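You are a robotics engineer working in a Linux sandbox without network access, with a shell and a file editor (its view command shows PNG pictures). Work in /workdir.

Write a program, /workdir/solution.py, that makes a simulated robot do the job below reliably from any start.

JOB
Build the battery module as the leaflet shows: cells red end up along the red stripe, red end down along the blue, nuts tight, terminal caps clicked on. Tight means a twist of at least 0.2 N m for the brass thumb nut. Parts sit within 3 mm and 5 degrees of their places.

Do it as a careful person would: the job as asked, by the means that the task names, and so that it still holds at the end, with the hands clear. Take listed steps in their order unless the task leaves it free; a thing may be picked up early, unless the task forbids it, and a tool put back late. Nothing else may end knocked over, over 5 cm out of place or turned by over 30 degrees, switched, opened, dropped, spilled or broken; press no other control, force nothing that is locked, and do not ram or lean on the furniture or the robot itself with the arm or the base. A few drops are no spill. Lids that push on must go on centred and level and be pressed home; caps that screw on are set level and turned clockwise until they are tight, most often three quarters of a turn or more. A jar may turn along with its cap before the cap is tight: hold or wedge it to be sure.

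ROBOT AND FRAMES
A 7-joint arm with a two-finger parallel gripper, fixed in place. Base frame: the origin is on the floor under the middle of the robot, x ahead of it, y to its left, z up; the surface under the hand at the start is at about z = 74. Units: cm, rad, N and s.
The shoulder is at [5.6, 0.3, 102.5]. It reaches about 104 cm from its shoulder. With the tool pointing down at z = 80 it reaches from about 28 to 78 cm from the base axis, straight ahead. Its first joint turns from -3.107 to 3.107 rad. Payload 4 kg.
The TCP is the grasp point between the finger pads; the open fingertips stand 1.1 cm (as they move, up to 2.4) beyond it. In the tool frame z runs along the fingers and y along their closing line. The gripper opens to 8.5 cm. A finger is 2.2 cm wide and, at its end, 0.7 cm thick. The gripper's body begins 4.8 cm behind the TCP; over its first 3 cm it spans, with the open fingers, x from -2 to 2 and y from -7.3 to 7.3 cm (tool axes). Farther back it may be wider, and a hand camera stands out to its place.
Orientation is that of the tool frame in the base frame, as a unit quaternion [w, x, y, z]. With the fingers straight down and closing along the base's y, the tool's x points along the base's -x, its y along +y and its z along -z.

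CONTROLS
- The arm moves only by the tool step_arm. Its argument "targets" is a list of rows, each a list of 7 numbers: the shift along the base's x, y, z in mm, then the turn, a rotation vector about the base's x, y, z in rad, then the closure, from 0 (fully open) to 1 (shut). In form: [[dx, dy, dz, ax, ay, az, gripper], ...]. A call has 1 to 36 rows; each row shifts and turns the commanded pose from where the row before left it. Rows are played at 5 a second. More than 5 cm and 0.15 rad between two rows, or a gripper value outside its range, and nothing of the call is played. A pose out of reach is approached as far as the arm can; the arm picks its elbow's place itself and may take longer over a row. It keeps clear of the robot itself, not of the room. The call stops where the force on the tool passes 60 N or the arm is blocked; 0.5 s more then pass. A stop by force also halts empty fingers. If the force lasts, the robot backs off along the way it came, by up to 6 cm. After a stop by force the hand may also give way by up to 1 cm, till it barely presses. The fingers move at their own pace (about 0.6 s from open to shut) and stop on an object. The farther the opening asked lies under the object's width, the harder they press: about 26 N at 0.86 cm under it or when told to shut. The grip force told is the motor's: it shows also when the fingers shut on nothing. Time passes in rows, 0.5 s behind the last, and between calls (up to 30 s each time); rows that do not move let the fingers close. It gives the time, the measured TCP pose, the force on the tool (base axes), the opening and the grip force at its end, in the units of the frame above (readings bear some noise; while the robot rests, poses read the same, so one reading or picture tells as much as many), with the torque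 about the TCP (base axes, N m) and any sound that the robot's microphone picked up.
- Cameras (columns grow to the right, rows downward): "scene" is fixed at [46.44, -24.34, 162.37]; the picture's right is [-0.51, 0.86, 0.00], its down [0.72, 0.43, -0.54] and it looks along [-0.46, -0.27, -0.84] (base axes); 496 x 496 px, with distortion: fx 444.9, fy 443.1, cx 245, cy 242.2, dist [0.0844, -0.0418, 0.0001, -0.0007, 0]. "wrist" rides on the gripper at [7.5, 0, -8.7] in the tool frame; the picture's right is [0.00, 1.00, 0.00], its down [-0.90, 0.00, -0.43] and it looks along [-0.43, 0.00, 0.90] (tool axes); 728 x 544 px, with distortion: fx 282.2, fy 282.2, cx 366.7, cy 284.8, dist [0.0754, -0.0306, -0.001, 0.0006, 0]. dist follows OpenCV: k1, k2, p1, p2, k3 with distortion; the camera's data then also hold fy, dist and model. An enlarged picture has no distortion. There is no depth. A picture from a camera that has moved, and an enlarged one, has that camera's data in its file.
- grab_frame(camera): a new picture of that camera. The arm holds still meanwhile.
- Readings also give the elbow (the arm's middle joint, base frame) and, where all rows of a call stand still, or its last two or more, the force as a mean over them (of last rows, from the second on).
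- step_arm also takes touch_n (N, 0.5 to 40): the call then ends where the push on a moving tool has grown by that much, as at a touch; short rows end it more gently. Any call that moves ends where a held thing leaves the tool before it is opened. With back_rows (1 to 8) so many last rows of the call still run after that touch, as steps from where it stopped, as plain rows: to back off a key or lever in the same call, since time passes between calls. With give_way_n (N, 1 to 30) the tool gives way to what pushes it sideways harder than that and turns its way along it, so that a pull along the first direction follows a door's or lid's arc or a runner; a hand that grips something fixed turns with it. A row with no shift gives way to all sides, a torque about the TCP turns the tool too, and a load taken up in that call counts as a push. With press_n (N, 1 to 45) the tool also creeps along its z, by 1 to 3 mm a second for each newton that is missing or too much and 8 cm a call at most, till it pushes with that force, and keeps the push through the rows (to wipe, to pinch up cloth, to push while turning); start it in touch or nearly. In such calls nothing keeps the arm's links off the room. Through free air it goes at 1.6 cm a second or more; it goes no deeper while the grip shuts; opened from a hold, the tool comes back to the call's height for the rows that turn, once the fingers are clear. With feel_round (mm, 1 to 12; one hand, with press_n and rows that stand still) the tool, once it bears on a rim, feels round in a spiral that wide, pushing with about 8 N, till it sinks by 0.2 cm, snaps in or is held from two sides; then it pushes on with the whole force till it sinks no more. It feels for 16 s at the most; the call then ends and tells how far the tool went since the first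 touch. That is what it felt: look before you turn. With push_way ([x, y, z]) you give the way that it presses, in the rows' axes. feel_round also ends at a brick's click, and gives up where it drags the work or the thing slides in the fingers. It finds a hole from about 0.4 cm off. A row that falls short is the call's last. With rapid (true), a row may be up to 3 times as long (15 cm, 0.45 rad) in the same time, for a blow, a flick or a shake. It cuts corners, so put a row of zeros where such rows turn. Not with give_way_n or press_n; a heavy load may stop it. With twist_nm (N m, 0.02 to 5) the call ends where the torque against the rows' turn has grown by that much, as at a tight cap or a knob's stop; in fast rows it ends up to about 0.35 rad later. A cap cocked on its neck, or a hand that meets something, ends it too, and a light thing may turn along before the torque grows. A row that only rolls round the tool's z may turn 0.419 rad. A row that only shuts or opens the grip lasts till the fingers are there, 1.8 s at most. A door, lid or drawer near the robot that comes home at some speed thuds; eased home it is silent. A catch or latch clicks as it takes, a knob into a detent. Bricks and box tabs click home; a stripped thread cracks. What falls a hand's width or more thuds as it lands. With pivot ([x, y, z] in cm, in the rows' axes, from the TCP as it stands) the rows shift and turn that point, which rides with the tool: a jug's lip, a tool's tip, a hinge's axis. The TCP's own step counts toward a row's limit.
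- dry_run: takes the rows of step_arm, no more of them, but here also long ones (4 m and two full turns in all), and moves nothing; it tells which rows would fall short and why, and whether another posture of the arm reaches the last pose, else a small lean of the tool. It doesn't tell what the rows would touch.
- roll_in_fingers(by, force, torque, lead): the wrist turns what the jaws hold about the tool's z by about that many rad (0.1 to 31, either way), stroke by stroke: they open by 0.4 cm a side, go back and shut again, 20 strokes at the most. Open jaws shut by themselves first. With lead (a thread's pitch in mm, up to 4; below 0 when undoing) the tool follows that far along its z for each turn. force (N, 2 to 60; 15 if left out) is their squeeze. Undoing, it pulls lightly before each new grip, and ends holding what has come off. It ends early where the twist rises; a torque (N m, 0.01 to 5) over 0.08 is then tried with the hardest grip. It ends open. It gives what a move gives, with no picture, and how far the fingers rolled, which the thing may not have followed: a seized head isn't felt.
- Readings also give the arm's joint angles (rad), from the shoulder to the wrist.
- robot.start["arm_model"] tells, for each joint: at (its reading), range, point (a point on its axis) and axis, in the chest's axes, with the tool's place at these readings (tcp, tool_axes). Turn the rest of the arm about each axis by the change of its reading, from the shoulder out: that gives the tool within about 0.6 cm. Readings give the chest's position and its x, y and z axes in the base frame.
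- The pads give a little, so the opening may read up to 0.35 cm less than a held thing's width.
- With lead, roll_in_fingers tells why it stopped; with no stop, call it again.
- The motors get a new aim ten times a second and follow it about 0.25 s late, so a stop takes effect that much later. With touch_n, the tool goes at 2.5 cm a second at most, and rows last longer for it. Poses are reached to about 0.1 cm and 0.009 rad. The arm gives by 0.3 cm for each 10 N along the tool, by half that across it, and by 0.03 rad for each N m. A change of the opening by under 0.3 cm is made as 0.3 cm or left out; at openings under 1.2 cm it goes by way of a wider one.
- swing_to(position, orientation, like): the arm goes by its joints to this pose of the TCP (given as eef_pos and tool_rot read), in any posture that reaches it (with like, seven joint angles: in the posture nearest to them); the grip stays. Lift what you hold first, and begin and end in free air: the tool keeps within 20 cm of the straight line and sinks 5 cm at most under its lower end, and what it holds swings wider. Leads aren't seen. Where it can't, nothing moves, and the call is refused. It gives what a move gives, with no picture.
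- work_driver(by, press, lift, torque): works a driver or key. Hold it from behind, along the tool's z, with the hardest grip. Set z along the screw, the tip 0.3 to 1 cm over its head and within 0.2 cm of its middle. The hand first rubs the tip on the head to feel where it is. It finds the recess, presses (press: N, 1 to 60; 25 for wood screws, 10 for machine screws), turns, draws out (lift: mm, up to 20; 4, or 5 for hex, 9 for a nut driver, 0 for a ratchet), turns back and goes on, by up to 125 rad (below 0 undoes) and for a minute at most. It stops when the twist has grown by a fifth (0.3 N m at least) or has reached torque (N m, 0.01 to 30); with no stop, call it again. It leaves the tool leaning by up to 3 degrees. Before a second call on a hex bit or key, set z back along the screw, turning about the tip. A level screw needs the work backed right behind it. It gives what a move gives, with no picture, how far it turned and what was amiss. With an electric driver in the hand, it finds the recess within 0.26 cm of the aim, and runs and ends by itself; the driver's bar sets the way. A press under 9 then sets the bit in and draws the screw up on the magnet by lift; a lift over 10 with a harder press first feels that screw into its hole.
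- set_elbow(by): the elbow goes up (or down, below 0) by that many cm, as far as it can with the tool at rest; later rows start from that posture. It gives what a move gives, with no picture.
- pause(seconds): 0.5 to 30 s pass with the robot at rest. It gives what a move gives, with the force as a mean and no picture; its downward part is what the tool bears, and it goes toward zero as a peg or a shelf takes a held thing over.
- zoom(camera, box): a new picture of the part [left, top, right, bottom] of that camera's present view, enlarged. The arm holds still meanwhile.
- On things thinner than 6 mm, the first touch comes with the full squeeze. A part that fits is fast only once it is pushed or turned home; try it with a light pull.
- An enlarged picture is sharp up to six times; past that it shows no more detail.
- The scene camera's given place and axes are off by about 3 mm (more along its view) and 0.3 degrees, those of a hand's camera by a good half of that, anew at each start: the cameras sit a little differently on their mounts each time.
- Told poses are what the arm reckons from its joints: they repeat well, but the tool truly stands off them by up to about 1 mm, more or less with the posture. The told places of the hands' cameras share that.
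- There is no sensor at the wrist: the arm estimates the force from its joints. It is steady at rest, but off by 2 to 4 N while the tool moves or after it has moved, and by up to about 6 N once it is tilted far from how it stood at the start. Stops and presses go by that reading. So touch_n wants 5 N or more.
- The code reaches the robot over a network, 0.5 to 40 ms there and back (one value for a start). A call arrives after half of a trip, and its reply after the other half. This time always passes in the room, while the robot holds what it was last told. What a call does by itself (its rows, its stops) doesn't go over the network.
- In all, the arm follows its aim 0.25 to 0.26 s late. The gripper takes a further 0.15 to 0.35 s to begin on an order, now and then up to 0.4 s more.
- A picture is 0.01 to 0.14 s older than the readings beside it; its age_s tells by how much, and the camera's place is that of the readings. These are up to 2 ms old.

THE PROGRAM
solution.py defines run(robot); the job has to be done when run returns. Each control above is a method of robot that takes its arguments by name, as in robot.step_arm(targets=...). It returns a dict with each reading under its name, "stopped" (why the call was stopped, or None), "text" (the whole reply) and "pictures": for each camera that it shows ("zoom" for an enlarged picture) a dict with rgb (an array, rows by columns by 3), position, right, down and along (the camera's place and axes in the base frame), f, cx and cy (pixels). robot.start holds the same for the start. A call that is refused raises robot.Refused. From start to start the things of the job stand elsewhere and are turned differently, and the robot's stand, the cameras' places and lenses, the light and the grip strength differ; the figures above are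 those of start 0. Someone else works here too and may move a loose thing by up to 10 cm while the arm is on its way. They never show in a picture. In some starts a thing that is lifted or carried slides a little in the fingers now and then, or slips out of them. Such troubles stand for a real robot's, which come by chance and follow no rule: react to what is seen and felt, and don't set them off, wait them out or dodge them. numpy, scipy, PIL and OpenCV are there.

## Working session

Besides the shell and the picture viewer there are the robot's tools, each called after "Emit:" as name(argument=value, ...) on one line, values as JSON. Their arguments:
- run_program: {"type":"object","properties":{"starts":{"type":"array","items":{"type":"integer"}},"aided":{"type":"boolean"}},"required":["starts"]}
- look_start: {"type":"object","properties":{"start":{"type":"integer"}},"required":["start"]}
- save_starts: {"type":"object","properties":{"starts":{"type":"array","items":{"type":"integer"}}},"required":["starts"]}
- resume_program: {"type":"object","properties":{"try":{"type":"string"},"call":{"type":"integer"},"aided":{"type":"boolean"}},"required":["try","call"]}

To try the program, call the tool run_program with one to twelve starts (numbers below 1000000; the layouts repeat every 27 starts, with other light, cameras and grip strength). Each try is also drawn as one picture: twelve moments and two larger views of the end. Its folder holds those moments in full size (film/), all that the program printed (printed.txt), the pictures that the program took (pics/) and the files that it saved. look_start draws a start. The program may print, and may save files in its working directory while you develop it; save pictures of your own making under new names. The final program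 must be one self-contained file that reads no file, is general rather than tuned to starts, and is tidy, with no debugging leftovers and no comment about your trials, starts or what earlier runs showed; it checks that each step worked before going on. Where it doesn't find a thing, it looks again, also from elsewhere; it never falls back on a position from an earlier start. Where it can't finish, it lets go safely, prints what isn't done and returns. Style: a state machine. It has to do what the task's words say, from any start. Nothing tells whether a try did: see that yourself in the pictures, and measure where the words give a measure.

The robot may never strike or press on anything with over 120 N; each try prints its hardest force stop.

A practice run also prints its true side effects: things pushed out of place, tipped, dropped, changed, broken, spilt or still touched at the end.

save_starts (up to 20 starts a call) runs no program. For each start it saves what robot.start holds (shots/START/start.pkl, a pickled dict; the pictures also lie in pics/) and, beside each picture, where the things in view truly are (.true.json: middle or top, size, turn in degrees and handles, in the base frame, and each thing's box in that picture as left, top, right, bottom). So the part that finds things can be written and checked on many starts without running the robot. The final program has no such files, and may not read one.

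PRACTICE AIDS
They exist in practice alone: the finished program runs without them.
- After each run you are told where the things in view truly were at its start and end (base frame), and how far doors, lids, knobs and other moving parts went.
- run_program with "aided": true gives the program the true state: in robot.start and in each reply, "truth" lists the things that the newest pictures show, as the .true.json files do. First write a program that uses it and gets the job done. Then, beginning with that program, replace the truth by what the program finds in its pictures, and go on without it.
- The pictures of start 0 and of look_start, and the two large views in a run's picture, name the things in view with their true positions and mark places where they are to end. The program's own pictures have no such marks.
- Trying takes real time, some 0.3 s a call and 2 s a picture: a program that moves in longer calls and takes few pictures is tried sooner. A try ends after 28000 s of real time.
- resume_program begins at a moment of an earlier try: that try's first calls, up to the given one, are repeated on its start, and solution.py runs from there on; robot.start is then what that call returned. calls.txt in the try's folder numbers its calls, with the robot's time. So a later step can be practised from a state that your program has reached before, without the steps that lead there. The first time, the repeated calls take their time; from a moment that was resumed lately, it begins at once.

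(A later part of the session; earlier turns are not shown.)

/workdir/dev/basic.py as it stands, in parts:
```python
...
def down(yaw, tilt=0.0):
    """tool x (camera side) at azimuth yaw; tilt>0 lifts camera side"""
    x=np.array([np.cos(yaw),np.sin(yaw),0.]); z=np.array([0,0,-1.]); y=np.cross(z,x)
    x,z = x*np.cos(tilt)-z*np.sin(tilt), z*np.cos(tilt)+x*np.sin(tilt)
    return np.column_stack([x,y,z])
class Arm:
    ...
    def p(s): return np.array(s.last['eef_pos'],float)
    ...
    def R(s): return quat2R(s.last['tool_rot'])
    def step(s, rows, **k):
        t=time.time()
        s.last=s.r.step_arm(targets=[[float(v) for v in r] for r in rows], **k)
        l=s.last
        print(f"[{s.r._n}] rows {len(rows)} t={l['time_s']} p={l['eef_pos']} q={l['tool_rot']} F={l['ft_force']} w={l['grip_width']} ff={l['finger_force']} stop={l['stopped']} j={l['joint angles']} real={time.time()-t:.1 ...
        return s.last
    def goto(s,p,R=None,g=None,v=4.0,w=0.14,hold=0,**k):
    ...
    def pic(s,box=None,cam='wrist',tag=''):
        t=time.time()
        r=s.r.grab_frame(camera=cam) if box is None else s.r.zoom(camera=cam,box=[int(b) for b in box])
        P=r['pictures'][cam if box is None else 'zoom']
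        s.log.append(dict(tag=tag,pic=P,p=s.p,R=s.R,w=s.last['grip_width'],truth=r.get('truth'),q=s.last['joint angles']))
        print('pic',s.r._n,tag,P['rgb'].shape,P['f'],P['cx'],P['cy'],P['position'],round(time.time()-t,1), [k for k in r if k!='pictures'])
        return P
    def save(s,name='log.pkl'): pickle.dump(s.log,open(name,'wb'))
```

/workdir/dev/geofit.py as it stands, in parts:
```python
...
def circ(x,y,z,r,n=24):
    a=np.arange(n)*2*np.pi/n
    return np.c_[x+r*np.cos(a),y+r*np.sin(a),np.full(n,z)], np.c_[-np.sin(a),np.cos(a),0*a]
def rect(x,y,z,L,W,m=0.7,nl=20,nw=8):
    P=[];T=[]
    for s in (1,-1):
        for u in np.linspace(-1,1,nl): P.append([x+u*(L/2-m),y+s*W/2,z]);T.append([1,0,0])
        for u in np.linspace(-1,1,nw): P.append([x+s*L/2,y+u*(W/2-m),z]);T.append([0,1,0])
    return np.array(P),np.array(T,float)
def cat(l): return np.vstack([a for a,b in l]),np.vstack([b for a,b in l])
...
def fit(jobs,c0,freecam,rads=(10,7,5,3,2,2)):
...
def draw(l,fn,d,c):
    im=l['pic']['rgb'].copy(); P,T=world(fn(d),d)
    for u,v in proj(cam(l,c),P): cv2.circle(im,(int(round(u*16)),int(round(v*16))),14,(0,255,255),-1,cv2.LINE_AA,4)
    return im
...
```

View /workdir/out/a.png

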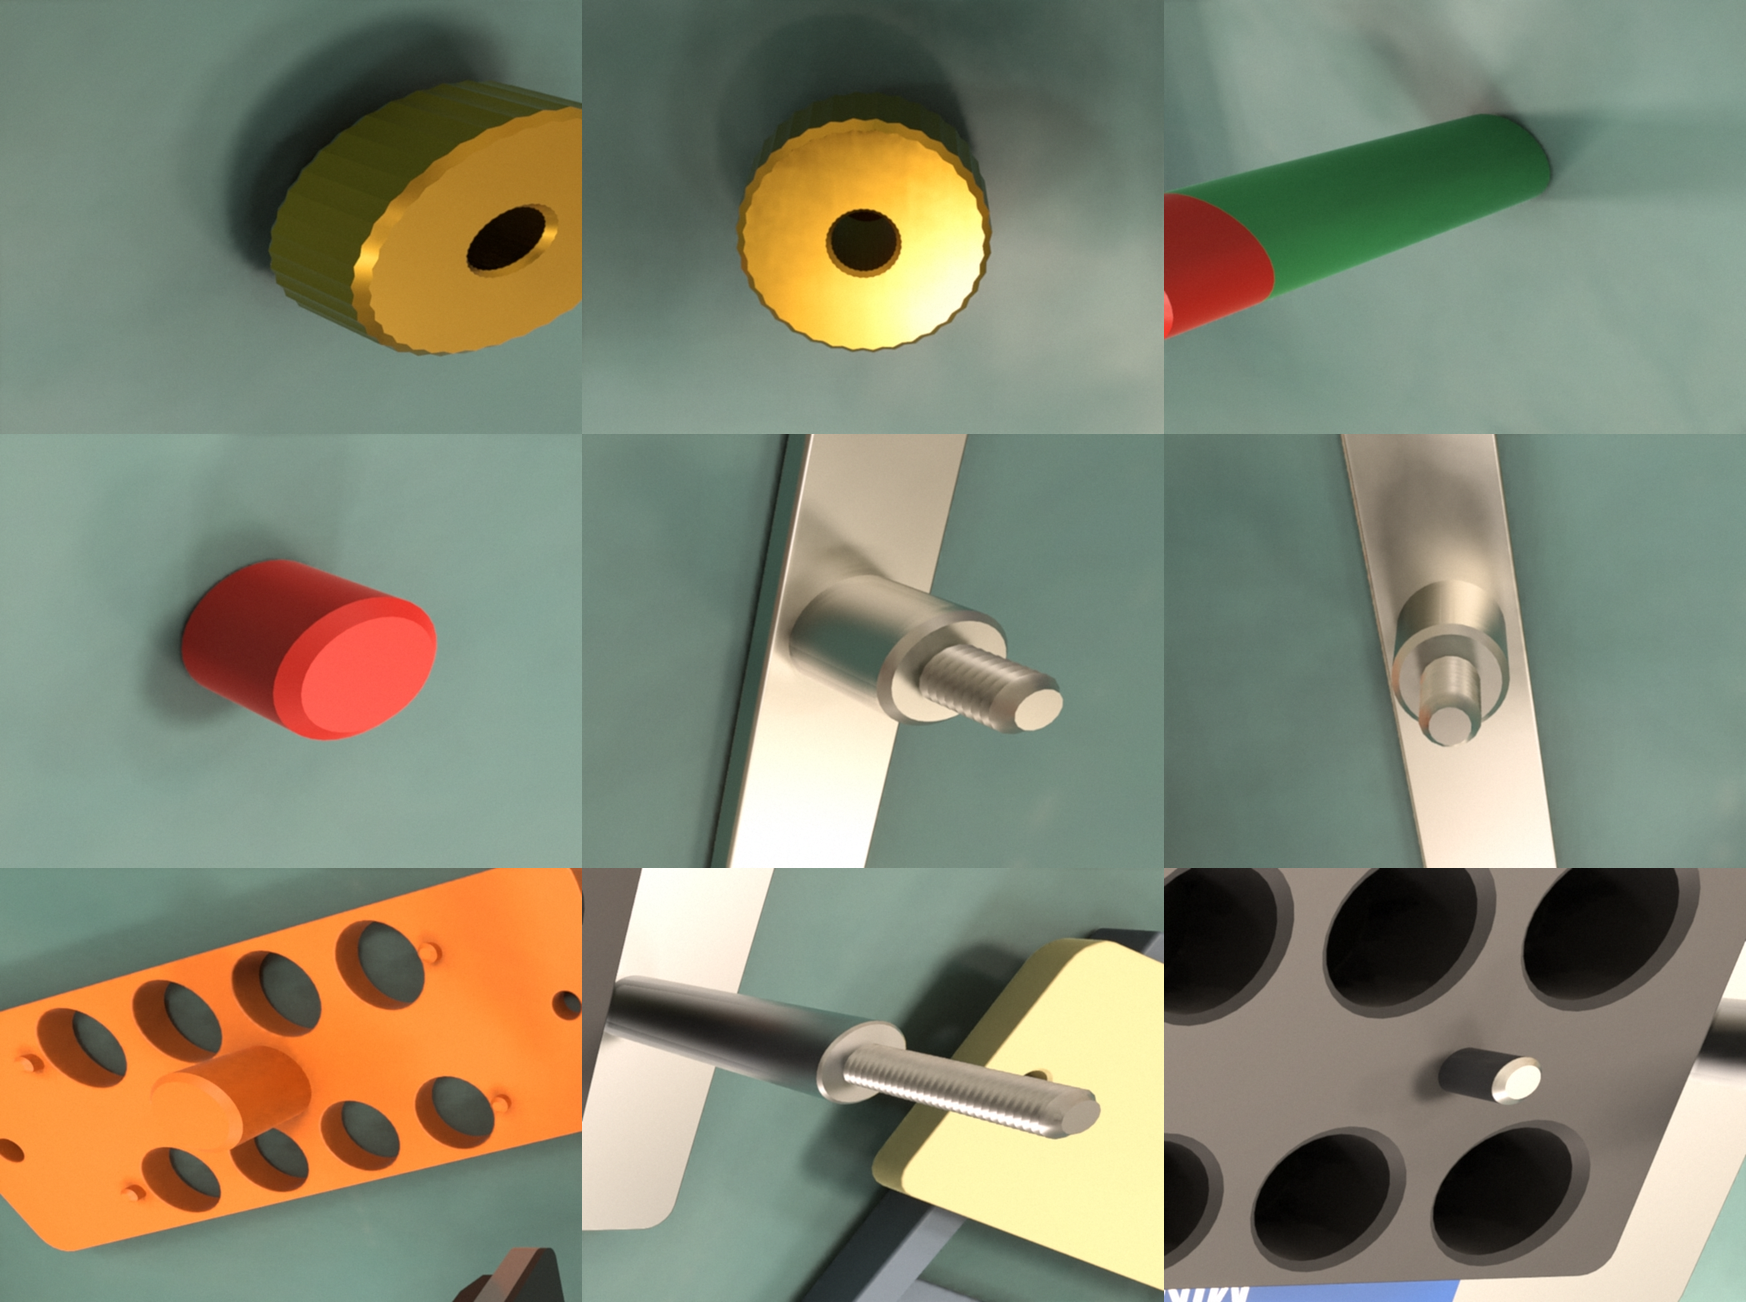

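```bash
cd /workdir; cat > /tmp/a.py <<'EOF'
import sys; sys.path.insert(0,'dev')
from geofit import *
L=pickle.load(open('runs/005_start12/log.pkl','rb'))+pickle.load(open('runs/006_start12/log.pkl','rb'))
V=lambda t:[l for l in L if l['tag']==t]
c,F,C,N,U,K,B=pickle.load(open('out/geo.pkl','rb'))
free=lambda d,ex=(): [k for k in d if k not in('x','y','yaw')+ex]
B.update(Lb=11.6,Wb=6.6,row=1.8,zb=3.2,z=1.2,r=1.1,rpin=.2,zpin=4.4)
U.update(yaw=U['yaw']+180,tx=2.6,zb=1.6,rb=.52,zt=2.6,rt=.2)
c=fit([(V('base')+V('pin')+V('post'),base,B,free(B,('L','post','p','pin'))),(V('frame'),frame,F,free(F,('L',))),(V('clamp'),clamp,C,free(C,('z',))),(V('ni'),bar,N,free(N)),(V('cu'),bar,U,free(U))],c,True,(10,10,8,6,4,3,2,2))
def nut(d): return cat([circ(0,0,d['z'],d['r'],40),circ(0,0,d['z'],d['ri'])])
def cap(d): return cat([circ(0,0,d['z'],d['r'],40)])
Nn=dict(x=47.7,y=8.6,yaw=0,z=1.4,r=1.3,ri=.4); Cp=dict(x=55.6,y=-11.5,yaw=0,z=1.5,r=.62)
fit([(V('nut')+V('nuts'),nut,Nn,free(Nn)),(V('cap'),cap,Cp,free(Cp))],c,False,(14,14,10,6,4,3))
def tray(d): return cat([rect(0,0,d['z'],d['L'],d['W'],0.7),circ(d['hx'],d['hy'],d['z'],d['r'])])
T=dict(x=63.2,y=28.5,yaw=-116,z=2.4,L=14.6,W=9,hx=5.4,hy=-2.4,r=1.0)
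fit([(V('tray'),tray,T,free(T))],c,False,(14,14,10,6,4,3))
def cellp(d): return cat([circ(0,0,d['z'],d['r1']),circ(0,0,d['z'],d['r2']),circ(0,0,d['z'],d['r3'])])
def cellm(d): return cat([circ(0,0,d['z'],d['r2']),circ(0,0,d['z'],d['r3'])])
P1=dict(x=61.9,y=31.2,yaw=0,z=6.9,r1=.42,r2=.68,r3=.9); P2=dict(x=63.0,y=22.6,yaw=0,z=6.9,r2=.74,r3=.9)
fit([(V('tray'),cellp,P1,free(P1)),(V('tray'),cellm,P2,free(P2))],c,False,(4,4,3,3,2))
pickle.dump((c,F,C,N,U,K,B),open('out/geo.pkl','wb'))
ims=[draw(V('base')[4],base,B,c),draw(V('pin')[0],base,B,c),draw(V('nut')[0],nut,Nn,c),draw(V('tray')[3],tray,T,c)]
cv2.imwrite('out/a.png',np.vstack([np.hstack(ims[:2]),np.hstack(ims[2:])])[...,::-1])
EOF
time python3 /tmp/a.py
```

```text
median res 0.16823835148717053 cam [ 1.316e-01 -4.460e-02 -1.019e-01 -2.500e-03 -1.700e-03  1.000e-04]
{'x': 68.448, 'y': 1.897, 'yaw': 108.915, 'z': 1.193, 'L': 19.6, 'W': 9.979, 'zb': 3.472, 'Lb': 11.633, 'Wb': 6.226, 'sy': 4.006, 'Ls': 11.606, 'Ws': 1.388, 'p': 2.6, 'row': 1.801, 'r': 0.933, 'pin': 2.6, 'zpin': 4.404, 'rpin': 0.293, 'post': 7.6, 'zs': 6.972, 'rs': 0.6, 'zt': 10.036, 'rt': 0.201}
{'x': 44.2, 'y': -7.096, 'yaw': 103.627, 'z': 0.93, 'L': 17.6, 'W': 6.014, 'p': 2.602, 'row': 1.803, 'r': 0.951, 'post': 7.61, 'rp': 0.323, 'zk': 3.206, 'rk': 0.753, 'peg': 5.213, 'zpeg': 1.117, 'rpeg': 0.112}
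{'x': 71.752, 'y': -21.132, 'yaw': -91.44, 'z': 2.0, 'L': 17.606, 'W': 5.407, 'rc': 0.956, 'post': 7.595, 'rp': 0.308, 'tx': 2.598, 'ty': 1.801, 'rt': 0.643}
{'x': 44.811, 'y': -20.957, 'yaw': 8.796, 'z': 0.309, 'L': 11.563, 'W': 1.542, 'hx': 5.194, 'rh': 0.236, 'tx': 2.592, 'zb': 1.628, 'rb': 0.523, 'zt': 2.628, 'rt': 0.203}
{'x': 57.207, 'y': -31.071, 'yaw': 355.779, 'z': 0.271, 'L': 11.578, 'W': 1.545, 'hx': 5.21, 'rh': 0.25, 'tx': 2.605, 'zb': 1.588, 'rb': 0.528, 'zt': 2.597, 'rt': 0.208}
median res 0.2944159173766739 cam [ 1.316e-01 -4.460e-02 -1.019e-01 -2.500e-03 -1.700e-03  1.000e-04]
{'x': 47.701, 'y': 8.634, 'yaw': 30.221, 'z': 1.376, 'r': 1.257, 'ri': 0.337}
{'x': 55.564, 'y': -11.529, 'yaw': -1.142, 'z': 1.46, 'r': 0.605}
median res 0.36035119286202155 cam [ 1.316e-01 -4.460e-02 -1.019e-01 -2.500e-03 -1.700e-03  1.000e-04]
{'x': 63.225, 'y': 28.495, 'yaw': -116.206, 'z': 2.324, 'L': 14.85, 'W': 8.83, 'hx': 5.388, 'hy': -2.404, 'r': 0.971}
median res 0.3160006769616696 cam [ 1.316e-01 -4.460e-02 -1.019e-01 -2.500e-03 -1.700e-03  1.000e-04]
{'x': 61.88, 'y': 31.176, 'yaw': -8.317, 'z': 6.899, 'r1': 0.405, 'r2': 0.663, 'r3': 0.894}
{'x': 62.996, 'y': 22.584, 'yaw': 0.744, 'z': 6.847, 'r2': 0.736, 'r3': 0.892}
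real	0m13.227s
user	0m19.387s
sys	0m0.320s
```

View /workdir/out/a.png

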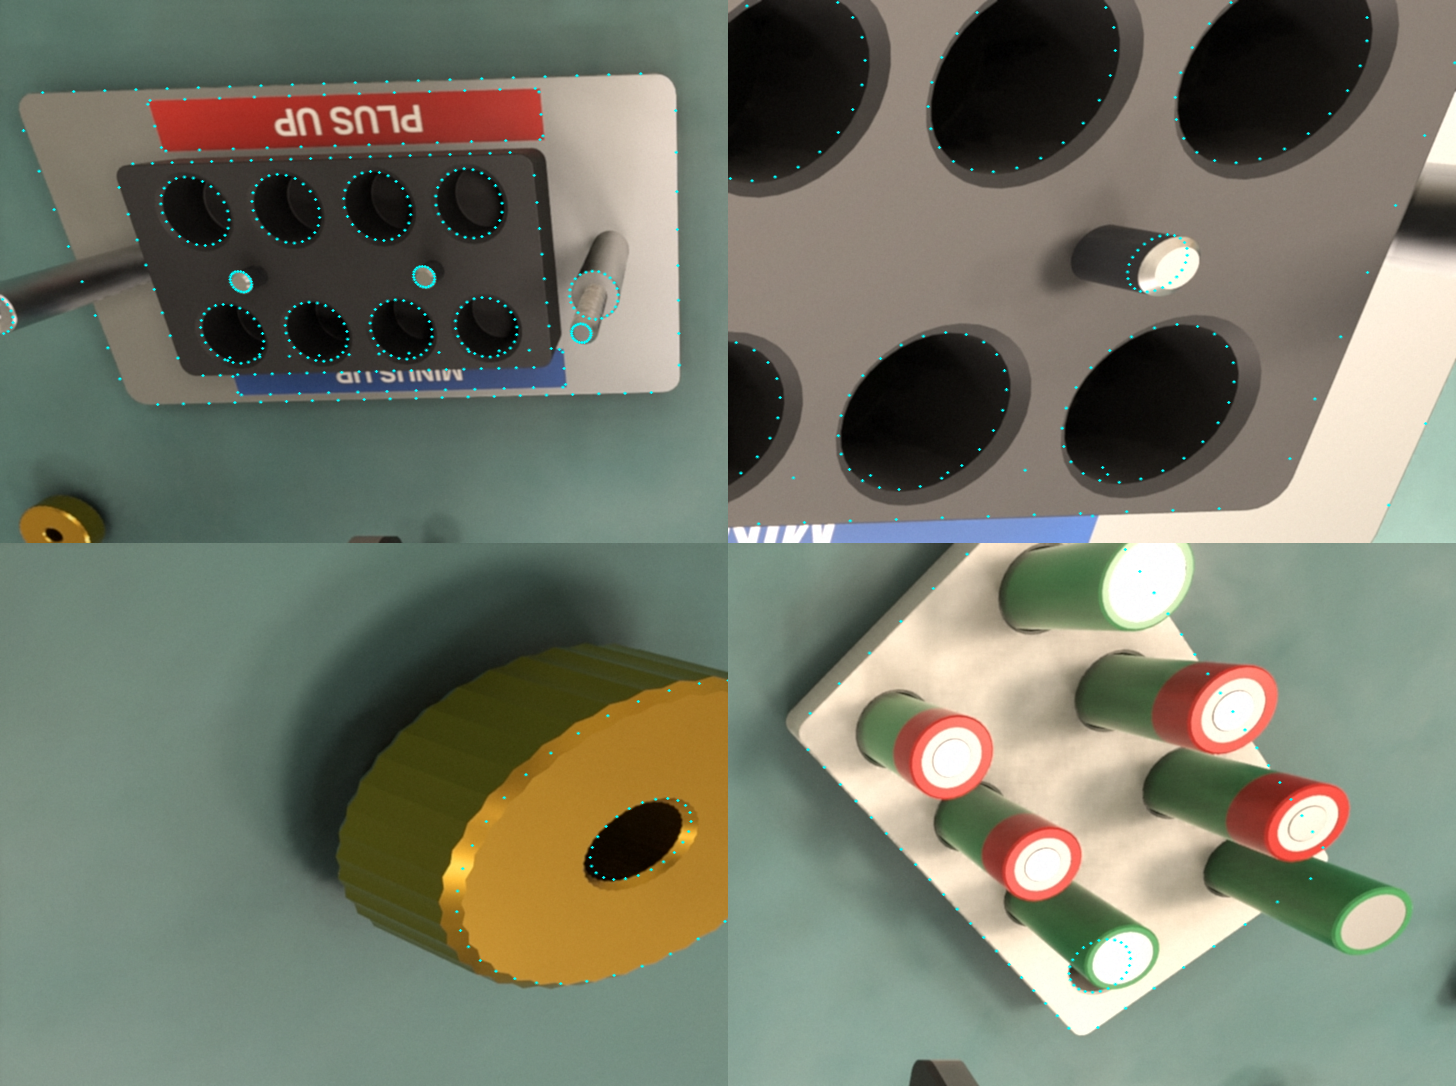

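```bash
cd /workdir
cat dev/basic.py > solution.py; cat >> solution.py <<'EOF'
def run(robot):
    a=Arm(robot)
    s=robot.start['eef_pos']
    def seen():
        r=robot.grab_frame(camera='scene')
    if abs(s[0]-41.77)<0.5:
        rng=np.random.default_rng(0)
        a.goto([58,0,95],down(1.0))
        cmd=np.array([58,0,95.]); out=[]
        for i in range(40):
            sc=[1.0,0.3,0.05,0.05,0.05][i%5]
            d=rng.normal(0,sc,3)
            if i%10==0: d=np.array([0,0,-1.5])
            cmd+=d
            a.last=robot.step_arm(targets=[[*(d*10),0,0,0,0]])
            print(np.round(d,2),np.round(a.p-cmd,2),np.round(Rot.from_matrix(a.R@down(1.0).T).as_rotvec(),3),a.last['joint angles'])
        a.goto([45,32,90],down(0.5))
        for g in (0,0.25,0.5,0.75,0.95):
            a.goto([45,32,78],g=g,hold=2)
            a.step([[0,0,-5,0,0,0,g]]*8,touch_n=6)
            print(a.last['text'])
            a.goto([45,32,79])
    else:
        az=np.arctan2(-65.08-0,22.37-45)
        a.goto([45,0,100],down(0))
        a.goto([40,-25,112],down(np.arctan2(-40,-17.6)+np.pi))
        for g in (0.0,0.7):
            a.goto(a.p,g=g,hold=3)
            P=robot.grab_frame(camera='scene')['pictures']['scene']
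        a.goto([52,0,95],down(np.radians(109)),g=0.05)
        a.goto([68.45,1.9,90])
        a.goto([68.45,1.9,77.0],v=3,touch_n=10)
        a.goto(a.p,g=1.0,hold=4)
        a.goto(a.p+[0,0,3],v=1)
        print(robot.pause(seconds=1)['text'])
        a.goto(a.p+[0,0,9],v=2)
        a.goto([52,-18+55,a.p[2]],down(np.radians(150)),v=3)
        a.goto([52,37,78.0],v=2)
        a.goto([52,37,76.5],v=0.5,touch_n=10)
        a.goto(a.p,g=0.0,hold=3)
        a.goto(a.p+[0,0,14])
        a.goto([61,-26.3,88],down(0.0),g=0.7)
        a.pic()
        a.goto([61,-26.3,76.8],v=2,touch_n=10)
        a.goto(a.p,g=1.0,hold=4)
        a.goto(a.p+[-4,0,0.1],v=0.6)
        a.pic()
        a.goto(a.p,g=0.7,hold=3)
        a.goto(a.p+[0,0,20])
        a.pic()
    a.save()
EOF
```

```text
(no output)
```

Emit:
run_program(starts=[12,39])

```text
start 12: the program ran to its end; ended at 53 s after 57 calls; force stops 0; side effects: none; picture: runs/007_start12/film.png
truly, at the start (base frame, cm): module base middle [68.4, 1.9, 79.0], turned 109.0 degrees; cooling plate middle [37.7, 16.6, 75.3], turned -90.0 degrees; upper cell frame middle [44.2, -7.1, 75.6], turned 104.0 degrees; clamp plate middle [71.7, -21.1, 75.6], turned -91.0 degrees; round battery cell middle [63.5, 34.4, 77.6], turned -116.0 degrees; round battery cell middle [61.9, 31.2, 77.6], turned -116.0 degrees; round battery cell middle [60.3, 27.9, 77.6], turned -116.0 degrees; round battery cell middle [46.4, 18.4, 77.2], turned -169.0 degrees; round battery cell middle [67.8, 32.3, 77.6], turned -116.0 degrees; round battery cell middle [66.2, 29.1, 77.6], turned -116.0 degrees; round battery cell middle [64.6, 25.8, 77.6], turned -116.0 degrees; round battery cell middle [63.0, 22.6, 77.6], turned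 -116.0 degrees; nickel bus bar middle [44.8, -20.9, 75.3], turned 9.0 degrees; copper bus bar middle [57.2, -31.0, 75.3], turned 176.0 degrees; red terminal cap middle [55.6, -11.5, 74.8], turned -112.0 degrees; black terminal cap middle [56.2, -2.1, 74.8], turned 132.0 degrees
truly, at the end (base frame, cm): module base middle [68.4, 1.9, 79.0], turned 109.0 degrees; cooling plate middle [37.7, 16.6, 75.3], turned -90.0 degrees; upper cell frame middle [44.2, -7.1, 75.6], turned 104.0 degrees; clamp plate middle [71.7, -21.1, 75.6], turned -91.0 degrees; round battery cell middle [63.5, 34.4, 77.6], turned -116.0 degrees; round battery cell middle [61.9, 31.2, 77.6], turned -116.0 degrees; round battery cell middle [60.3, 27.9, 77.6], turned -116.0 degrees; round battery cell middle [46.4, 18.4, 77.2], turned -169.0 degrees; round battery cell middle [67.8, 32.3, 77.6], turned -116.0 degrees; round battery cell middle [66.2, 29.1, 77.6], turned -116.0 degrees; round battery cell middle [64.6, 25.8, 77.6], turned -116.0 degrees; round battery cell middle [63.0, 22.6, 77.6], turned -116.0 degrees; nickel bus bar middle [44.8, -20.9, 75.3], turned 9.0 degrees; copper bus bar middle [57.2, -31.0, 75.3], turned 176.0 degrees; red terminal cap middle [55.6, -11.5, 74.8], turned -112.0 degrees; black terminal cap middle [56.2, -2.1, 74.8], turned 132.0 degrees
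1, 0.969, 0.246, 0.001] F=[1.3, -0.8, 0.2] w=2.11 ff=0.0 stop=None j=[0.688, 0.778, 0.003, 1.635, -0.002, 0.728, -0.187] real=1.4 pics=[]
[54] rows 8 t=48.9 p=[45.04, 32.0, 76.42] q=[0.001, 0.969, 0.246, 0.001] F=[1.3, 0.7, 2.7] w=2.11 ff=0.0 stop=stopped in row 5: the force on the tool changed by as much as was asked; the commanded pose now lies on the row's line, as far along as the tool got j=[0.686, 0.808, 0.003, 1.642, -0.002, 0.691, -0.187] real=1.7 pics=[]
time_s: 48.9
eef_pos: [45.04, 32.0, 76.42]
tool_rot: [0.001, 0.969, 0.246, 0.001]
ft_force: [1.3, 0.7, 2.7]
moment: [-0.34, 0.21, 0.08]
grip_width: 2.11
finger_force: 0.0
joint angles: [0.686, 0.808, 0.003, 1.642, -0.002, 0.691, -0.187]
elbow: [29.82, 18.87, 131.59]
joints allow a turn about the tool's z of: [3.665, -4.014]
chest position: [0.02, 0.01, 102.48]
chest axes: [[1.0, 0.0, 0.0], [0.0, 1.0, 0.0], [0.0, 0.0, 1.0]]
stopped in row 5: the force on the tool changed by as much as was asked; the commanded pose now lies on the row's line, as far along as the tool got
[55] rows 1 t=49.6 p=[44.95, 32.03, 78.97] q=[0.001, 0.969, 0.246, 0.001] F=[1.6, 0.5, -1.9] w=2.11 ff=0.1 stop=None j=[0.688, 0.761, 0.003, 1.634, 0.0, 0.745, -0.188] real=0.8 pics=[]
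[56] rows 3 t=50.7 p=[45.01, 31.96, 78.01] q=[0.001, 0.969, 0.246, 0.001] F=[0.0, -1.9, 1.2] w=0.44 ff=0.0 stop=None j=[0.686, 0.777, 0.002, 1.639, 0.0, 0.723, -0.188] real=1.1 pics=[]
[57] rows 8 t=52.3 p=[45.0, 31.95, 76.44] q=[0.001, 0.969, 0.246, 0.001] F=[0.9, -0.8, 2.4] w=0.44 ff=0.0 stop=stopped in row 6: the force on the tool changed by as much as was asked; the commanded pose now lies on the row's line, as far along as the tool got j=[0.686, 0.806, 0.002, 1.644, 0.0, 0.689, -0.188] real=2.5 pics=[]
time_s: 52.3
eef_pos: [45.0, 31.95, 76.44]
tool_rot: [0.001, 0.969, 0.246, 0.001]
ft_force: [0.9, -0.8, 2.4]
moment: [-0.15, 0.17, -0.01]
grip_width: 0.44
finger_force: 0.0
joint angles: [0.686, 0.806, 0.002, 1.644, 0.0, 0.689, -0.188]
elbow: [29.8, 18.8, 131.62]
joints allow a turn about the tool's z of: [3.665, -4.014]
chest position: [0.02, 0.01, 102.48]
chest axes: [[1.0, 0.0, 0.0], [0.0, 1.0, 0.0], [0.0, 0.0, 1.0]]
stopped in row 6: the force on the tool changed by as much as was asked; the commanded pose now lies on the row's line, as far along as the tool got
[58] rows 1 t=53.0 p=[44.92, 32.05, 78.97] q=[0.0, 0.969, 0.246, 0.002] F=[2.5, 0.0, -1.5] w=0.44 ff=0.1 stop=None j=[0.688, 0.759, 0.002, 1.635, 0.002, 0.744, -0.192] real=0.8 pics=[]

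start 39: the program ran to its end; ended at 56 s after 27 calls; force stops 0; side effects: none; picture: runs/007_start39/film.png
truly, at the start (base frame, cm): module base middle [68.4, 1.9, 79.0], turned 109.0 degrees; cooling plate middle [37.7, 16.6, 75.3], turned -90.0 degrees; upper cell frame middle [44.2, -7.1, 75.6], turned 104.0 degrees; clamp plate middle [71.7, -21.1, 75.6], turned -91.0 degrees; round battery cell middle [63.5, 34.4, 77.6], turned -116.0 degrees; round battery cell middle [61.9, 31.2, 77.6], turned -116.0 degrees; round battery cell middle [60.3, 27.9, 77.6], turned -116.0 degrees; round battery cell middle [46.4, 18.4, 77.2], turned -169.0 degrees; round battery cell middle [67.8, 32.3, 77.6], turned -116.0 degrees; round battery cell middle [66.2, 29.1, 77.6], turned -116.0 degrees; round battery cell middle [64.6, 25.8, 77.6], turned -116.0 degrees; round battery cell middle [63.0, 22.6, 77.6], turned -116.0 degrees; nickel bus bar middle [44.8, -20.9, 75.3], turned 9.0 degrees; copper bus bar middle [57.2, -31.0, 75.3], turned 176.0 degrees; red terminal cap middle [55.6, -11.5, 74.8], turned -112.0 degrees; black terminal cap middle [56.2, -2.1, 74.8], turned 132.0 degrees
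truly, at the end (base frame, cm): module base middle [52.0, 37.0, 79.0], turned 150.0 degrees; cooling plate middle [37.7, 16.6, 75.3], turned -90.0 degrees; upper cell frame middle [44.2, -7.1, 75.6], turned 104.0 degrees; clamp plate middle [68.4, -21.7, 75.6], turned -96.0 degrees; round battery cell middle [70.9, 46.5, 77.6], turned -135.0 degrees; round battery cell middle [68.3, 44.0, 77.6], turned -135.0 degrees; round battery cell middle [65.7, 41.5, 77.6], turned -136.0 degrees; round battery cell middle [46.4, 18.4, 77.2], turned -169.0 degrees; round battery cell middle [74.2, 43.0, 77.6], turned -135.0 degrees; round battery cell middle [71.7, 40.5, 77.6], turned -136.0 degrees; round battery cell middle [69.1, 38.0, 77.6], turned -135.0 degrees; round battery cell middle [66.5, 35.5, 77.6], turned -142.0 degrees; nickel bus bar middle [44.8, -20.9, 75.3], turned 9.0 degrees; copper bus bar middle [57.2, -31.0, 75.3], turned 176.0 degrees; red terminal cap middle [55.6, -11.5, 74.8], turned -112.0 degrees; black terminal cap middle [56.2, -2.1, 74.8], turned 132.0 degrees
005, 0.259, 0.966, -0.001] F=[-0.9, 0.8, -17.8] w=6.21 ff=44.0 stop=None j=[0.606, 0.93, -0.126, 1.262, 0.115, 0.962, 1.869] real=16.4 pics=[]
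[16] rows 1 t=31.7 p=[51.98, 37.02, 77.94] q=[-0.005, 0.259, 0.966, -0.001] F=[-0.6, 0.3, -17.4] w=6.21 ff=43.7 stop=None j=[0.609, 0.941, -0.126, 1.265, 0.117, 0.949, 1.868] real=2.7 pics=[]
[17] rows 3 t=32.9 p=[52.05, 36.99, 77.1] q=[-0.005, 0.258, 0.966, 0.0] F=[-2.1, -2.7, -7.9] w=6.21 ff=43.5 stop=None j=[0.604, 0.955, -0.129, 1.269, 0.119, 0.93, 1.869] real=4.3 pics=[]
[18] rows 4 t=36.3 p=[51.92, 36.94, 76.79] q=[-0.001, 0.258, 0.966, 0.001] F=[-0.1, 0.0, 1.3] w=8.49 ff=0.0 stop=None j=[0.611, 0.953, -0.124, 1.285, 0.126, 0.911, 1.861] real=5.7 pics=[]
[19] rows 4 t=37.6 p=[51.98, 36.95, 90.55] q=[-0.001, 0.258, 0.966, 0.001] F=[0.2, 1.0, -0.2] w=8.49 ff=0.0 stop=None j=[0.595, 0.787, -0.162, 1.147, 0.12, 1.216, 1.868] real=1.5 pics=[]
[20] rows 19 t=42.1 p=[60.93, -26.3, 88.07] q=[-0.001, 1.0, -0.001, 0.001] F=[0.6, 0.6, -0.3] w=2.53 ff=0.1 stop=None j=[-0.23, 0.874, 0.485, 1.105, -0.389, 1.246, 0.686] real=4.4 pics=[]
pic 21  (544, 728, 3) 282.2 366.7 284.8 [ 68.39 -26.36  96.94] 2.1 ['stopped', 'text', 'taken']
[22] rows 6 t=47.5 p=[61.0, -26.31, 77.58] q=[0.0, 1.0, 0.0, 0.003] F=[0.1, 1.0, 2.5] w=2.53 ff=0.1 stop=stopped in row 6: the force on the tool changed by as much as was asked; the commanded pose now lies on the row's line, as far along as the tool got j=[-0.234, 1.002, 0.456, 1.204, -0.45, 1.028, 0.735] real=6.9 pics=[]
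[23] rows 5 t=49.4 p=[61.0, -26.27, 77.61] q=[0.001, 1.0, 0.0, 0.003] F=[0.5, 0.2, 2.2] w=0.0 ff=33.7 stop=None j=[-0.232, 1.002, 0.457, 1.206, -0.45, 1.028, 0.733] real=4.8 pics=[]
[24] rows 7 t=51.5 p=[57.0, -26.22, 77.6] q=[0.0, 1.0, 0.0, 0.003] F=[0.8, 0.9, 1.6] w=0.0 ff=32.5 stop=stopped in row 7: the held thing left the tool; the commanded pose is now the measured one j=[-0.244, 0.93, 0.443, 1.372, -0.445, 0.934, 0.796] real=4.1 pics=[]
pic 25  (544, 728, 3) 282.2 366.7 284.8 [ 64.44 -26.27  86.48] 1.7 ['stopped', 'text', 'taken']
[26] rows 4 t=53.2 p=[57.0, -26.21, 77.6] q=[0.0, 1.0, 0.0, 0.003] F=[-0.7, 0.8, 1.1] w=2.6 ff=0.0 stop=None j=[-0.244, 0.93, 0.443, 1.372, -0.445, 0.934, 0.796] real=2.6 pics=[]
[27] rows 5 t=55.5 p=[57.02, -26.2, 97.53] q=[0.0, 1.0, 0.0, 0.003] F=[0.3, 0.8, 0.4] w=2.6 ff=0.0 stop=None j=[-0.227, 0.709, 0.52, 1.117, -0.339, 1.391, 0.7] real=2.9 pics=[]
pic 28  (544, 728, 3) 282.2 366.7 284.8 [ 64.44 -26.24 106.39] 1.7 ['stopped', 'text', 'taken']
```

```bash
cd /workdir; ls runs; cut -c1-150 runs/00*7_start12/printed.txt | grep -v -e chest -e elbow -e '^joint' -e '^tool_rot' -e '^time' -e moment -e finger_f -e '^eef' -e '^ft_' -e '^grip_w'
```

```text
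002_start0
004_start12
005_start12
006_start12
007_start12
007_start39
[2] rows 16 t=3.7 p=[58.02, -0.06, 95.04] q=[-0.001, 0.879, 0.477, 0.0] F=[1.6, 0.1, 0.1] w=8.51 ff=0.0 stop=None j=[-0.042, 0.578, -0.063, 1.379, 0.0
[ 0.   0.  -1.5] [-0.06 -0.    0.03] [-0.002 -0.001 -0.001] [-0.04, 0.59, -0.063, 1.41, 0.038, 1.143, 0.969]
[ 0.03 -0.16  0.11] [-0.08 -0.06  0.09] [ 0.001 -0.002 -0.001] [-0.045, 0.588, -0.065, 1.408, 0.038, 1.145, 0.974]
[ 0.07  0.05 -0.04] [-0.01  0.    0.03] [ 0.001 -0.002 -0.001] [-0.042, 0.592, -0.063, 1.403, 0.038, 1.147, 0.972]
[-0.06 -0.03  0.  ] [-0.03 -0.05  0.02] [ 0.001 -0.002 -0.001] [-0.045, 0.59, -0.065, 1.407, 0.038, 1.145, 0.974]
[-0.12 -0.01 -0.06] [-0.05 -0.04  0.13] [ 0.001 -0.002 -0.001] [-0.045, 0.586, -0.065, 1.412, 0.038, 1.141, 0.974]
[-0.73 -0.54 -0.32] [-0.03  0.01  0.08] [ 0.001 -0.002 -0.001] [-0.056, 0.574, -0.065, 1.447, 0.038, 1.119, 0.984]
[ 0.12  0.31 -0.04] [-0.03 -0.03  0.01] [-0.002 -0.001 -0.001] [-0.051, 0.579, -0.065, 1.442, 0.038, 1.121, 0.977]
[ 0.07 -0.03  0.02] [-0.03 -0.07  0.12] [ 0.001 -0.002 -0.001] [-0.052, 0.578, -0.065, 1.438, 0.038, 1.124, 0.979]
[ 0.05  0.   -0.04] [-0.11 -0.03  0.11] [ 0.001 -0.002 -0.001] [-0.051, 0.578, -0.065, 1.44, 0.038, 1.122, 0.977]
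[-0.05 -0.02  0.01] [-0.06 -0.01  0.1 ] [ 0.001 -0.002 -0.001] [-0.051, 0.578, -0.065, 1.44, 0.038, 1.122, 0.977]
[ 0.   0.  -1.5] [-0.04 -0.01  0.04] [ 0.     0.    -0.001] [-0.051, 0.597, -0.065, 1.463, 0.04, 1.084, 0.976]
[0.16 0.06 0.11] [-0.04 -0.06  0.07] [ 0.001 -0.002 -0.001] [-0.051, 0.597, -0.065, 1.456, 0.04, 1.087, 0.976]
[-0.03 -0.01  0.04] [-0.03 -0.05  0.  ] [ 0.001 -0.002 -0.001] [-0.051, 0.597, -0.065, 1.457, 0.04, 1.087, 0.976]
[ 0.07 -0.06  0.08] [-0.01 -0.07  0.07] [ 0.001 -0.002 -0.001] [-0.052, 0.597, -0.065, 1.452, 0.04, 1.091, 0.977]
[0.07 0.04 0.01] [-0.05 -0.04  0.07] [ 0.001 -0.002 -0.001] [-0.051, 0.599, -0.065, 1.449, 0.04, 1.093, 0.976]
[-0.31  1.46  1.96] [-0.04  0.01  0.12] [-0.002 -0.001 -0.001] [-0.023, 0.571, -0.068, 1.429, 0.042, 1.141, 0.946]
[0.54 0.39 0.11] [-0.06 -0.03  0.12] [ 0.001 -0.002 -0.001] [-0.016, 0.581, -0.068, 1.407, 0.042, 1.154, 0.939]
[-0.06 -0.    0.03] [-0.02 -0.03  0.08] [ 0.001 -0.002 -0.001] [-0.016, 0.581, -0.068, 1.407, 0.04, 1.154, 0.941]
[-0.06  0.02  0.02] [ 0.02 -0.04  0.05] [ 0.001 -0.002 -0.001] [-0.016, 0.581, -0.068, 1.407, 0.04, 1.154, 0.939]
[ 0.03 -0.06 -0.03] [-0.05 -0.07  0.09] [ 0.001 -0.002 -0.001] [-0.017, 0.579, -0.068, 1.41, 0.04, 1.152, 0.942]
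[ 0.   0.  -1.5] [-0.06 -0.06  0.03] [ 0.     0.    -0.001] [-0.017, 0.597, -0.068, 1.433, 0.044, 1.114, 0.941]
[-0.15  0.1  -0.08] [-0.03 -0.01  0.02] [ 0.001 -0.002 -0.001] [-0.016, 0.593, -0.07, 1.442, 0.044, 1.107, 0.937]
[0.08 0.07 0.03] [-0.08  0.01  0.01] [ 0.001 -0.002 -0.001] [-0.014, 0.595, -0.07, 1.438, 0.044, 1.108, 0.935]
[-0.11  0.    0.03] [-0.02 -0.11  0.1 ] [ 0.001 -0.002 -0.001] [-0.016, 0.592, -0.07, 1.44, 0.044, 1.108, 0.937]
[ 0.05 -0.03  0.09] [ 0.01 -0.    0.09] [ 0.001 -0.002 -0.001] [-0.016, 0.592, -0.07, 1.436, 0.044, 1.112, 0.935]
[-1.32 -0.66  0.94] [-0.03 -0.07  0.09] [ 0.    -0.004 -0.001] [-0.031, 0.552, -0.072, 1.475, 0.042, 1.112, 0.951]
[0.01 0.6  0.06] [-0.06 -0.05  0.06] [ 0.001 -0.002 -0.003] [-0.019, 0.553, -0.073, 1.473, 0.042, 1.115, 0.935]
[-0.03 -0.02 -0.05] [-0.03 -0.03  0.11] [ 0.001 -0.002 -0.001] [-0.019, 0.553, -0.073, 1.473, 0.042, 1.115, 0.937]
[-0.06  0.03  0.03] [-0.03  0.03  0.11] [ 0.001 -0.002 -0.001] [-0.017, 0.552, -0.073, 1.475, 0.042, 1.114, 0.935]
[ 0.06 -0.04  0.08] [-0.03 -0.03 -0.01] [ 0.001 -0.002 -0.001] [-0.019, 0.553, -0.073, 1.473, 0.042, 1.115, 0.937]
[ 0.   0.  -1.5] [-0.04 -0.02  0.1 ] [-0.002 -0.001 -0.001] [-0.019, 0.569, -0.073, 1.494, 0.044, 1.079, 0.935]
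[-0.22  0.07  0.31] [-0.06 -0.02  0.1 ] [ 0.001 -0.002 -0.001] [-0.019, 0.56, -0.073, 1.501, 0.044, 1.08, 0.934]
[ 0.01 -0.03 -0.07] [-0.06  0.01  0.03] [ 0.001 -0.002 -0.001] [-0.019, 0.562, -0.073, 1.501, 0.044, 1.079, 0.934]
[-0.07  0.03  0.05] [-0.01 -0.01  0.09] [ 0.001 -0.002 -0.001] [-0.019, 0.56, -0.073, 1.501, 0.044, 1.08, 0.934]
[-0.01 -0.05  0.04] [-0.06 -0.05  0.05] [ 0.001 -0.002 -0.001] [-0.021, 0.559, -0.073, 1.503, 0.044, 1.079, 0.935]
[-1.28 -0.71  0.62] [-0.01 -0.05  0.04] [ 0.002 -0.004 -0.001] [-0.038, 0.525, -0.077, 1.541, 0.042, 1.073, 0.949]
[-0.68  0.12 -0.17] [-0.07 -0.02  0.13] [ 0.001 -0.002 -0.001] [-0.035, 0.511, -0.077, 1.569, 0.044, 1.061, 0.946]
[ 0.01 -0.    0.01] [-0.06 -0.04  0.11] [ 0.001 -0.002 -0.001] [-0.035, 0.511, -0.077, 1.567, 0.044, 1.063, 0.946]
[ 0.03 -0.04  0.07] [-0.1   0.    0.04] [ 0.001 -0.002 -0.001] [-0.035, 0.511, -0.077, 1.567, 0.044, 1.063, 0.946]
[0.04 0.04 0.06] [-0.06  0.05  0.07] [ 0.001 -0.002 -0.001] [-0.033, 0.511, -0.077, 1.564, 0.044, 1.066, 0.944]
[43] rows 9 t=34.6 p=[45.02, 31.91, 90.01] q=[0.004, 0.969, 0.245, -0.002] F=[2.2, -0.9, -0.3] w=8.51 ff=0.1 stop=None j=[0.698, 0.597, 0.017, 1.518, 
[44] rows 6 t=36.3 p=[44.95, 31.96, 78.03] q=[0.002, 0.969, 0.246, -0.001] F=[1.3, -0.8, 1.0] w=8.51 ff=0.1 stop=None j=[0.693, 0.778, 0.01, 1.634, -0
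[45] rows 8 t=38.4 p=[44.98, 32.01, 75.11] q=[0.001, 0.969, 0.246, -0.001] F=[0.4, -1.3, 1.0] w=8.51 ff=0.5 stop=stopped in row 8: the force on the to
stopped in row 8: the force on the tool changed by as much as was asked; the commanded pose now lies on the row's line, as far along as the tool got
[46] rows 1 t=39.1 p=[44.95, 31.93, 78.98] q=[0.001, 0.969, 0.246, -0.001] F=[2.1, -1.0, -1.4] w=8.51 ff=0.0 stop=None j=[0.689, 0.761, 0.007, 1.63, -
[47] rows 3 t=40.2 p=[45.02, 32.05, 77.98] q=[0.001, 0.969, 0.246, -0.001] F=[0.9, 0.0, 0.5] w=6.4 ff=0.1 stop=None j=[0.691, 0.78, 0.007, 1.632, -0.0
[48] rows 8 t=42.1 p=[45.04, 32.06, 75.79] q=[0.001, 0.969, 0.246, -0.001] F=[1.6, -0.5, 2.5] w=6.45 ff=0.3 stop=stopped in row 7: the force on the to
stopped in row 7: the force on the tool changed by as much as was asked; the commanded pose now lies on the row's line, as far along as the tool got
[49] rows 1 t=42.8 p=[44.94, 31.98, 79.02] q=[0.001, 0.969, 0.246, 0.0] F=[1.8, -0.1, -0.7] w=6.4 ff=0.0 stop=None j=[0.689, 0.759, 0.005, 1.632, -0.0
[50] rows 3 t=43.9 p=[45.01, 32.03, 77.99] q=[0.001, 0.969, 0.246, 0.0] F=[1.5, -1.2, -0.1] w=4.2 ff=0.1 stop=None j=[0.689, 0.78, 0.005, 1.634, -0.00
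[51] rows 8 t=45.5 p=[45.05, 32.0, 76.24] q=[0.001, 0.969, 0.246, 0.0] F=[0.7, -0.5, 1.3] w=4.2 ff=0.1 stop=stopped in row 5: the force on the tool ch
stopped in row 5: the force on the tool changed by as much as was asked; the commanded pose now lies on the row's line, as far along as the tool got
[52] rows 1 t=46.2 p=[45.01, 31.98, 78.98] q=[0.001, 0.969, 0.246, 0.001] F=[1.5, 0.1, 0.0] w=4.2 ff=0.0 stop=None j=[0.688, 0.761, 0.003, 1.632, -0.0
[53] rows 3 t=47.3 p=[45.06, 32.01, 78.05] q=[0.001, 0.969, 0.246, 0.001] F=[1.3, -0.8, 0.2] w=2.11 ff=0.0 stop=None j=[0.688, 0.778, 0.003, 1.635, -0
[54] rows 8 t=48.9 p=[45.04, 32.0, 76.42] q=[0.001, 0.969, 0.246, 0.001] F=[1.3, 0.7, 2.7] w=2.11 ff=0.0 stop=stopped in row 5: the force on the tool 
stopped in row 5: the force on the tool changed by as much as was asked; the commanded pose now lies on the row's line, as far along as the tool got
[55] rows 1 t=49.6 p=[44.95, 32.03, 78.97] q=[0.001, 0.969, 0.246, 0.001] F=[1.6, 0.5, -1.9] w=2.11 ff=0.1 stop=None j=[0.688, 0.761, 0.003, 1.634, 0.
[56] rows 3 t=50.7 p=[45.01, 31.96, 78.01] q=[0.001, 0.969, 0.246, 0.001] F=[0.0, -1.9, 1.2] w=0.44 ff=0.0 stop=None j=[0.686, 0.777, 0.002, 1.639, 0.
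[57] rows 8 t=52.3 p=[45.0, 31.95, 76.44] q=[0.001, 0.969, 0.246, 0.001] F=[0.9, -0.8, 2.4] w=0.44 ff=0.0 stop=stopped in row 6: the force on the tool
stopped in row 6: the force on the tool changed by as much as was asked; the commanded pose now lies on the row's line, as far along as the tool got
[58] rows 1 t=53.0 p=[44.92, 32.05, 78.97] q=[0.0, 0.969, 0.246, 0.002] F=[2.5, 0.0, -1.5] w=0.44 ff=0.1 stop=None j=[0.688, 0.759, 0.002, 1.635, 0.00
```

```bash
cd /workdir
cat dev/basic.py > solution.py; cat >> solution.py <<'EOF'
def run(robot):
    a=Arm(robot)
    T=robot.start['truth']
    S=robot.start['pictures']['scene']
    c=S['position']+S['along']*(74-S['position'][2])/S['along'][2]
    az=np.arctan2(c[1],c[0]-6)
    def q(R):
        x=Rot.from_matrix(R).as_quat(); return [x[3],*x[:3]]
    def polar(r,az,z): return np.array([6+r*np.cos(az),r*np.sin(az),z])
    a.log.append(dict(tag='scene0',pic=S,p=a.p,R=a.R,w=8.5,truth=T))
    a.last=robot.swing_to(position=list(polar(44,az-0.35,108)),orientation=q(down(az-0.35,0.45)),like=[az-0.35,0.1,0,1.4,0,1.9,0])
    print(a.last['joint angles'],a.p,a.last['time_s'])
    for k,d in enumerate((-0.35,0.35)):
        if k: a.goto(polar(44,az+d,108),down(az+d,0.45))
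        a.pic(tag='sv')
        a.pic([140,0,588,335],tag='svz')
    a.pic(cam='scene',tag='scene')
    seen={}
    for l in a.log:
        for t in l['truth']: seen[(t['name'],*t['centre'])]=t
    def box(c,half):
        R=a.R; cam=a.p+R@np.array([7.5,0,-8.7]); q=R.T@(np.array(c)-cam)
        x=q[1]; y=q@np.array([-.9026,0,-.4306]); z=q@np.array([-.4306,0,.9026])
        u=366.7+282.2*x/z; v=284.8+282.2*y/z; h=max(61,282.2*half/z)
        return [max(0,u-h),max(0,v-h*.75),min(728,u+h),min(544,v+h*.75)]
    rng=np.random.default_rng(int(abs(a.p[0]*100)))
    cells=[t for t in seen.values() if 'round' in t['name']]
    todo=[t for t in seen.values() if 'round' not in t['name'] and 'leaflet' not in t['name']]+[cells[0],cells[3]]
    todo.sort(key=lambda t:-np.arctan2(t['centre'][1],t['centre'][0]-6))
    for t in todo:
        c=np.array(t['centre']); az=np.arctan2(c[1],c[0]-6); r=np.hypot(c[0]-6,c[1])
        tilt=np.clip((r-64)/45,0,0.6); yaw=az+(rng.uniform(-1.5,1.5) if tilt==0 else rng.uniform(-.3,.3))
        R=down(yaw,tilt); d=np.clip(t['size'][0]*0.7+8,13,19)
        p=c-R@np.array([1.5,0,d])
        a.goto(p,R,g=0.5,v=5,w=0.149)
        a.pic(box(c,max(9,t['size'][0]*0.8)),tag=t['name'])
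    a.log[0]['all']=list(seen.values())
    if robot.start['eef_pos'][0]<-19:
        al=S['along']; yaw=np.arctan2(-al[1],-al[0]); 
        p=S['position']+al*62
        R=down(yaw,0.0)
        a.goto([p[0],p[1],p[2]-3],R,g=0.0)
        for g in (0.0,0.75):
            a.goto(a.p,g=g,hold=3)
            a.pic([150,100,350,300],cam='scene',tag='grip')
        a.goto(a.p,down(yaw-np.pi/2))
        a.pic([120,60,380,320],cam='scene',tag='grip')
    a.save()
EOF
sed -i 's/^        print(f"\[{s.r._n}\].*$/        print(f"[{s.r._n}] t={l[\x27time_s\x27]} stop={l[\x27stopped\x27]} real={time.time()-t:.1f}")/; s/^        print(.pic.,s.r._n.*$/        pass/' solution.py
```

```text
(no output)
```

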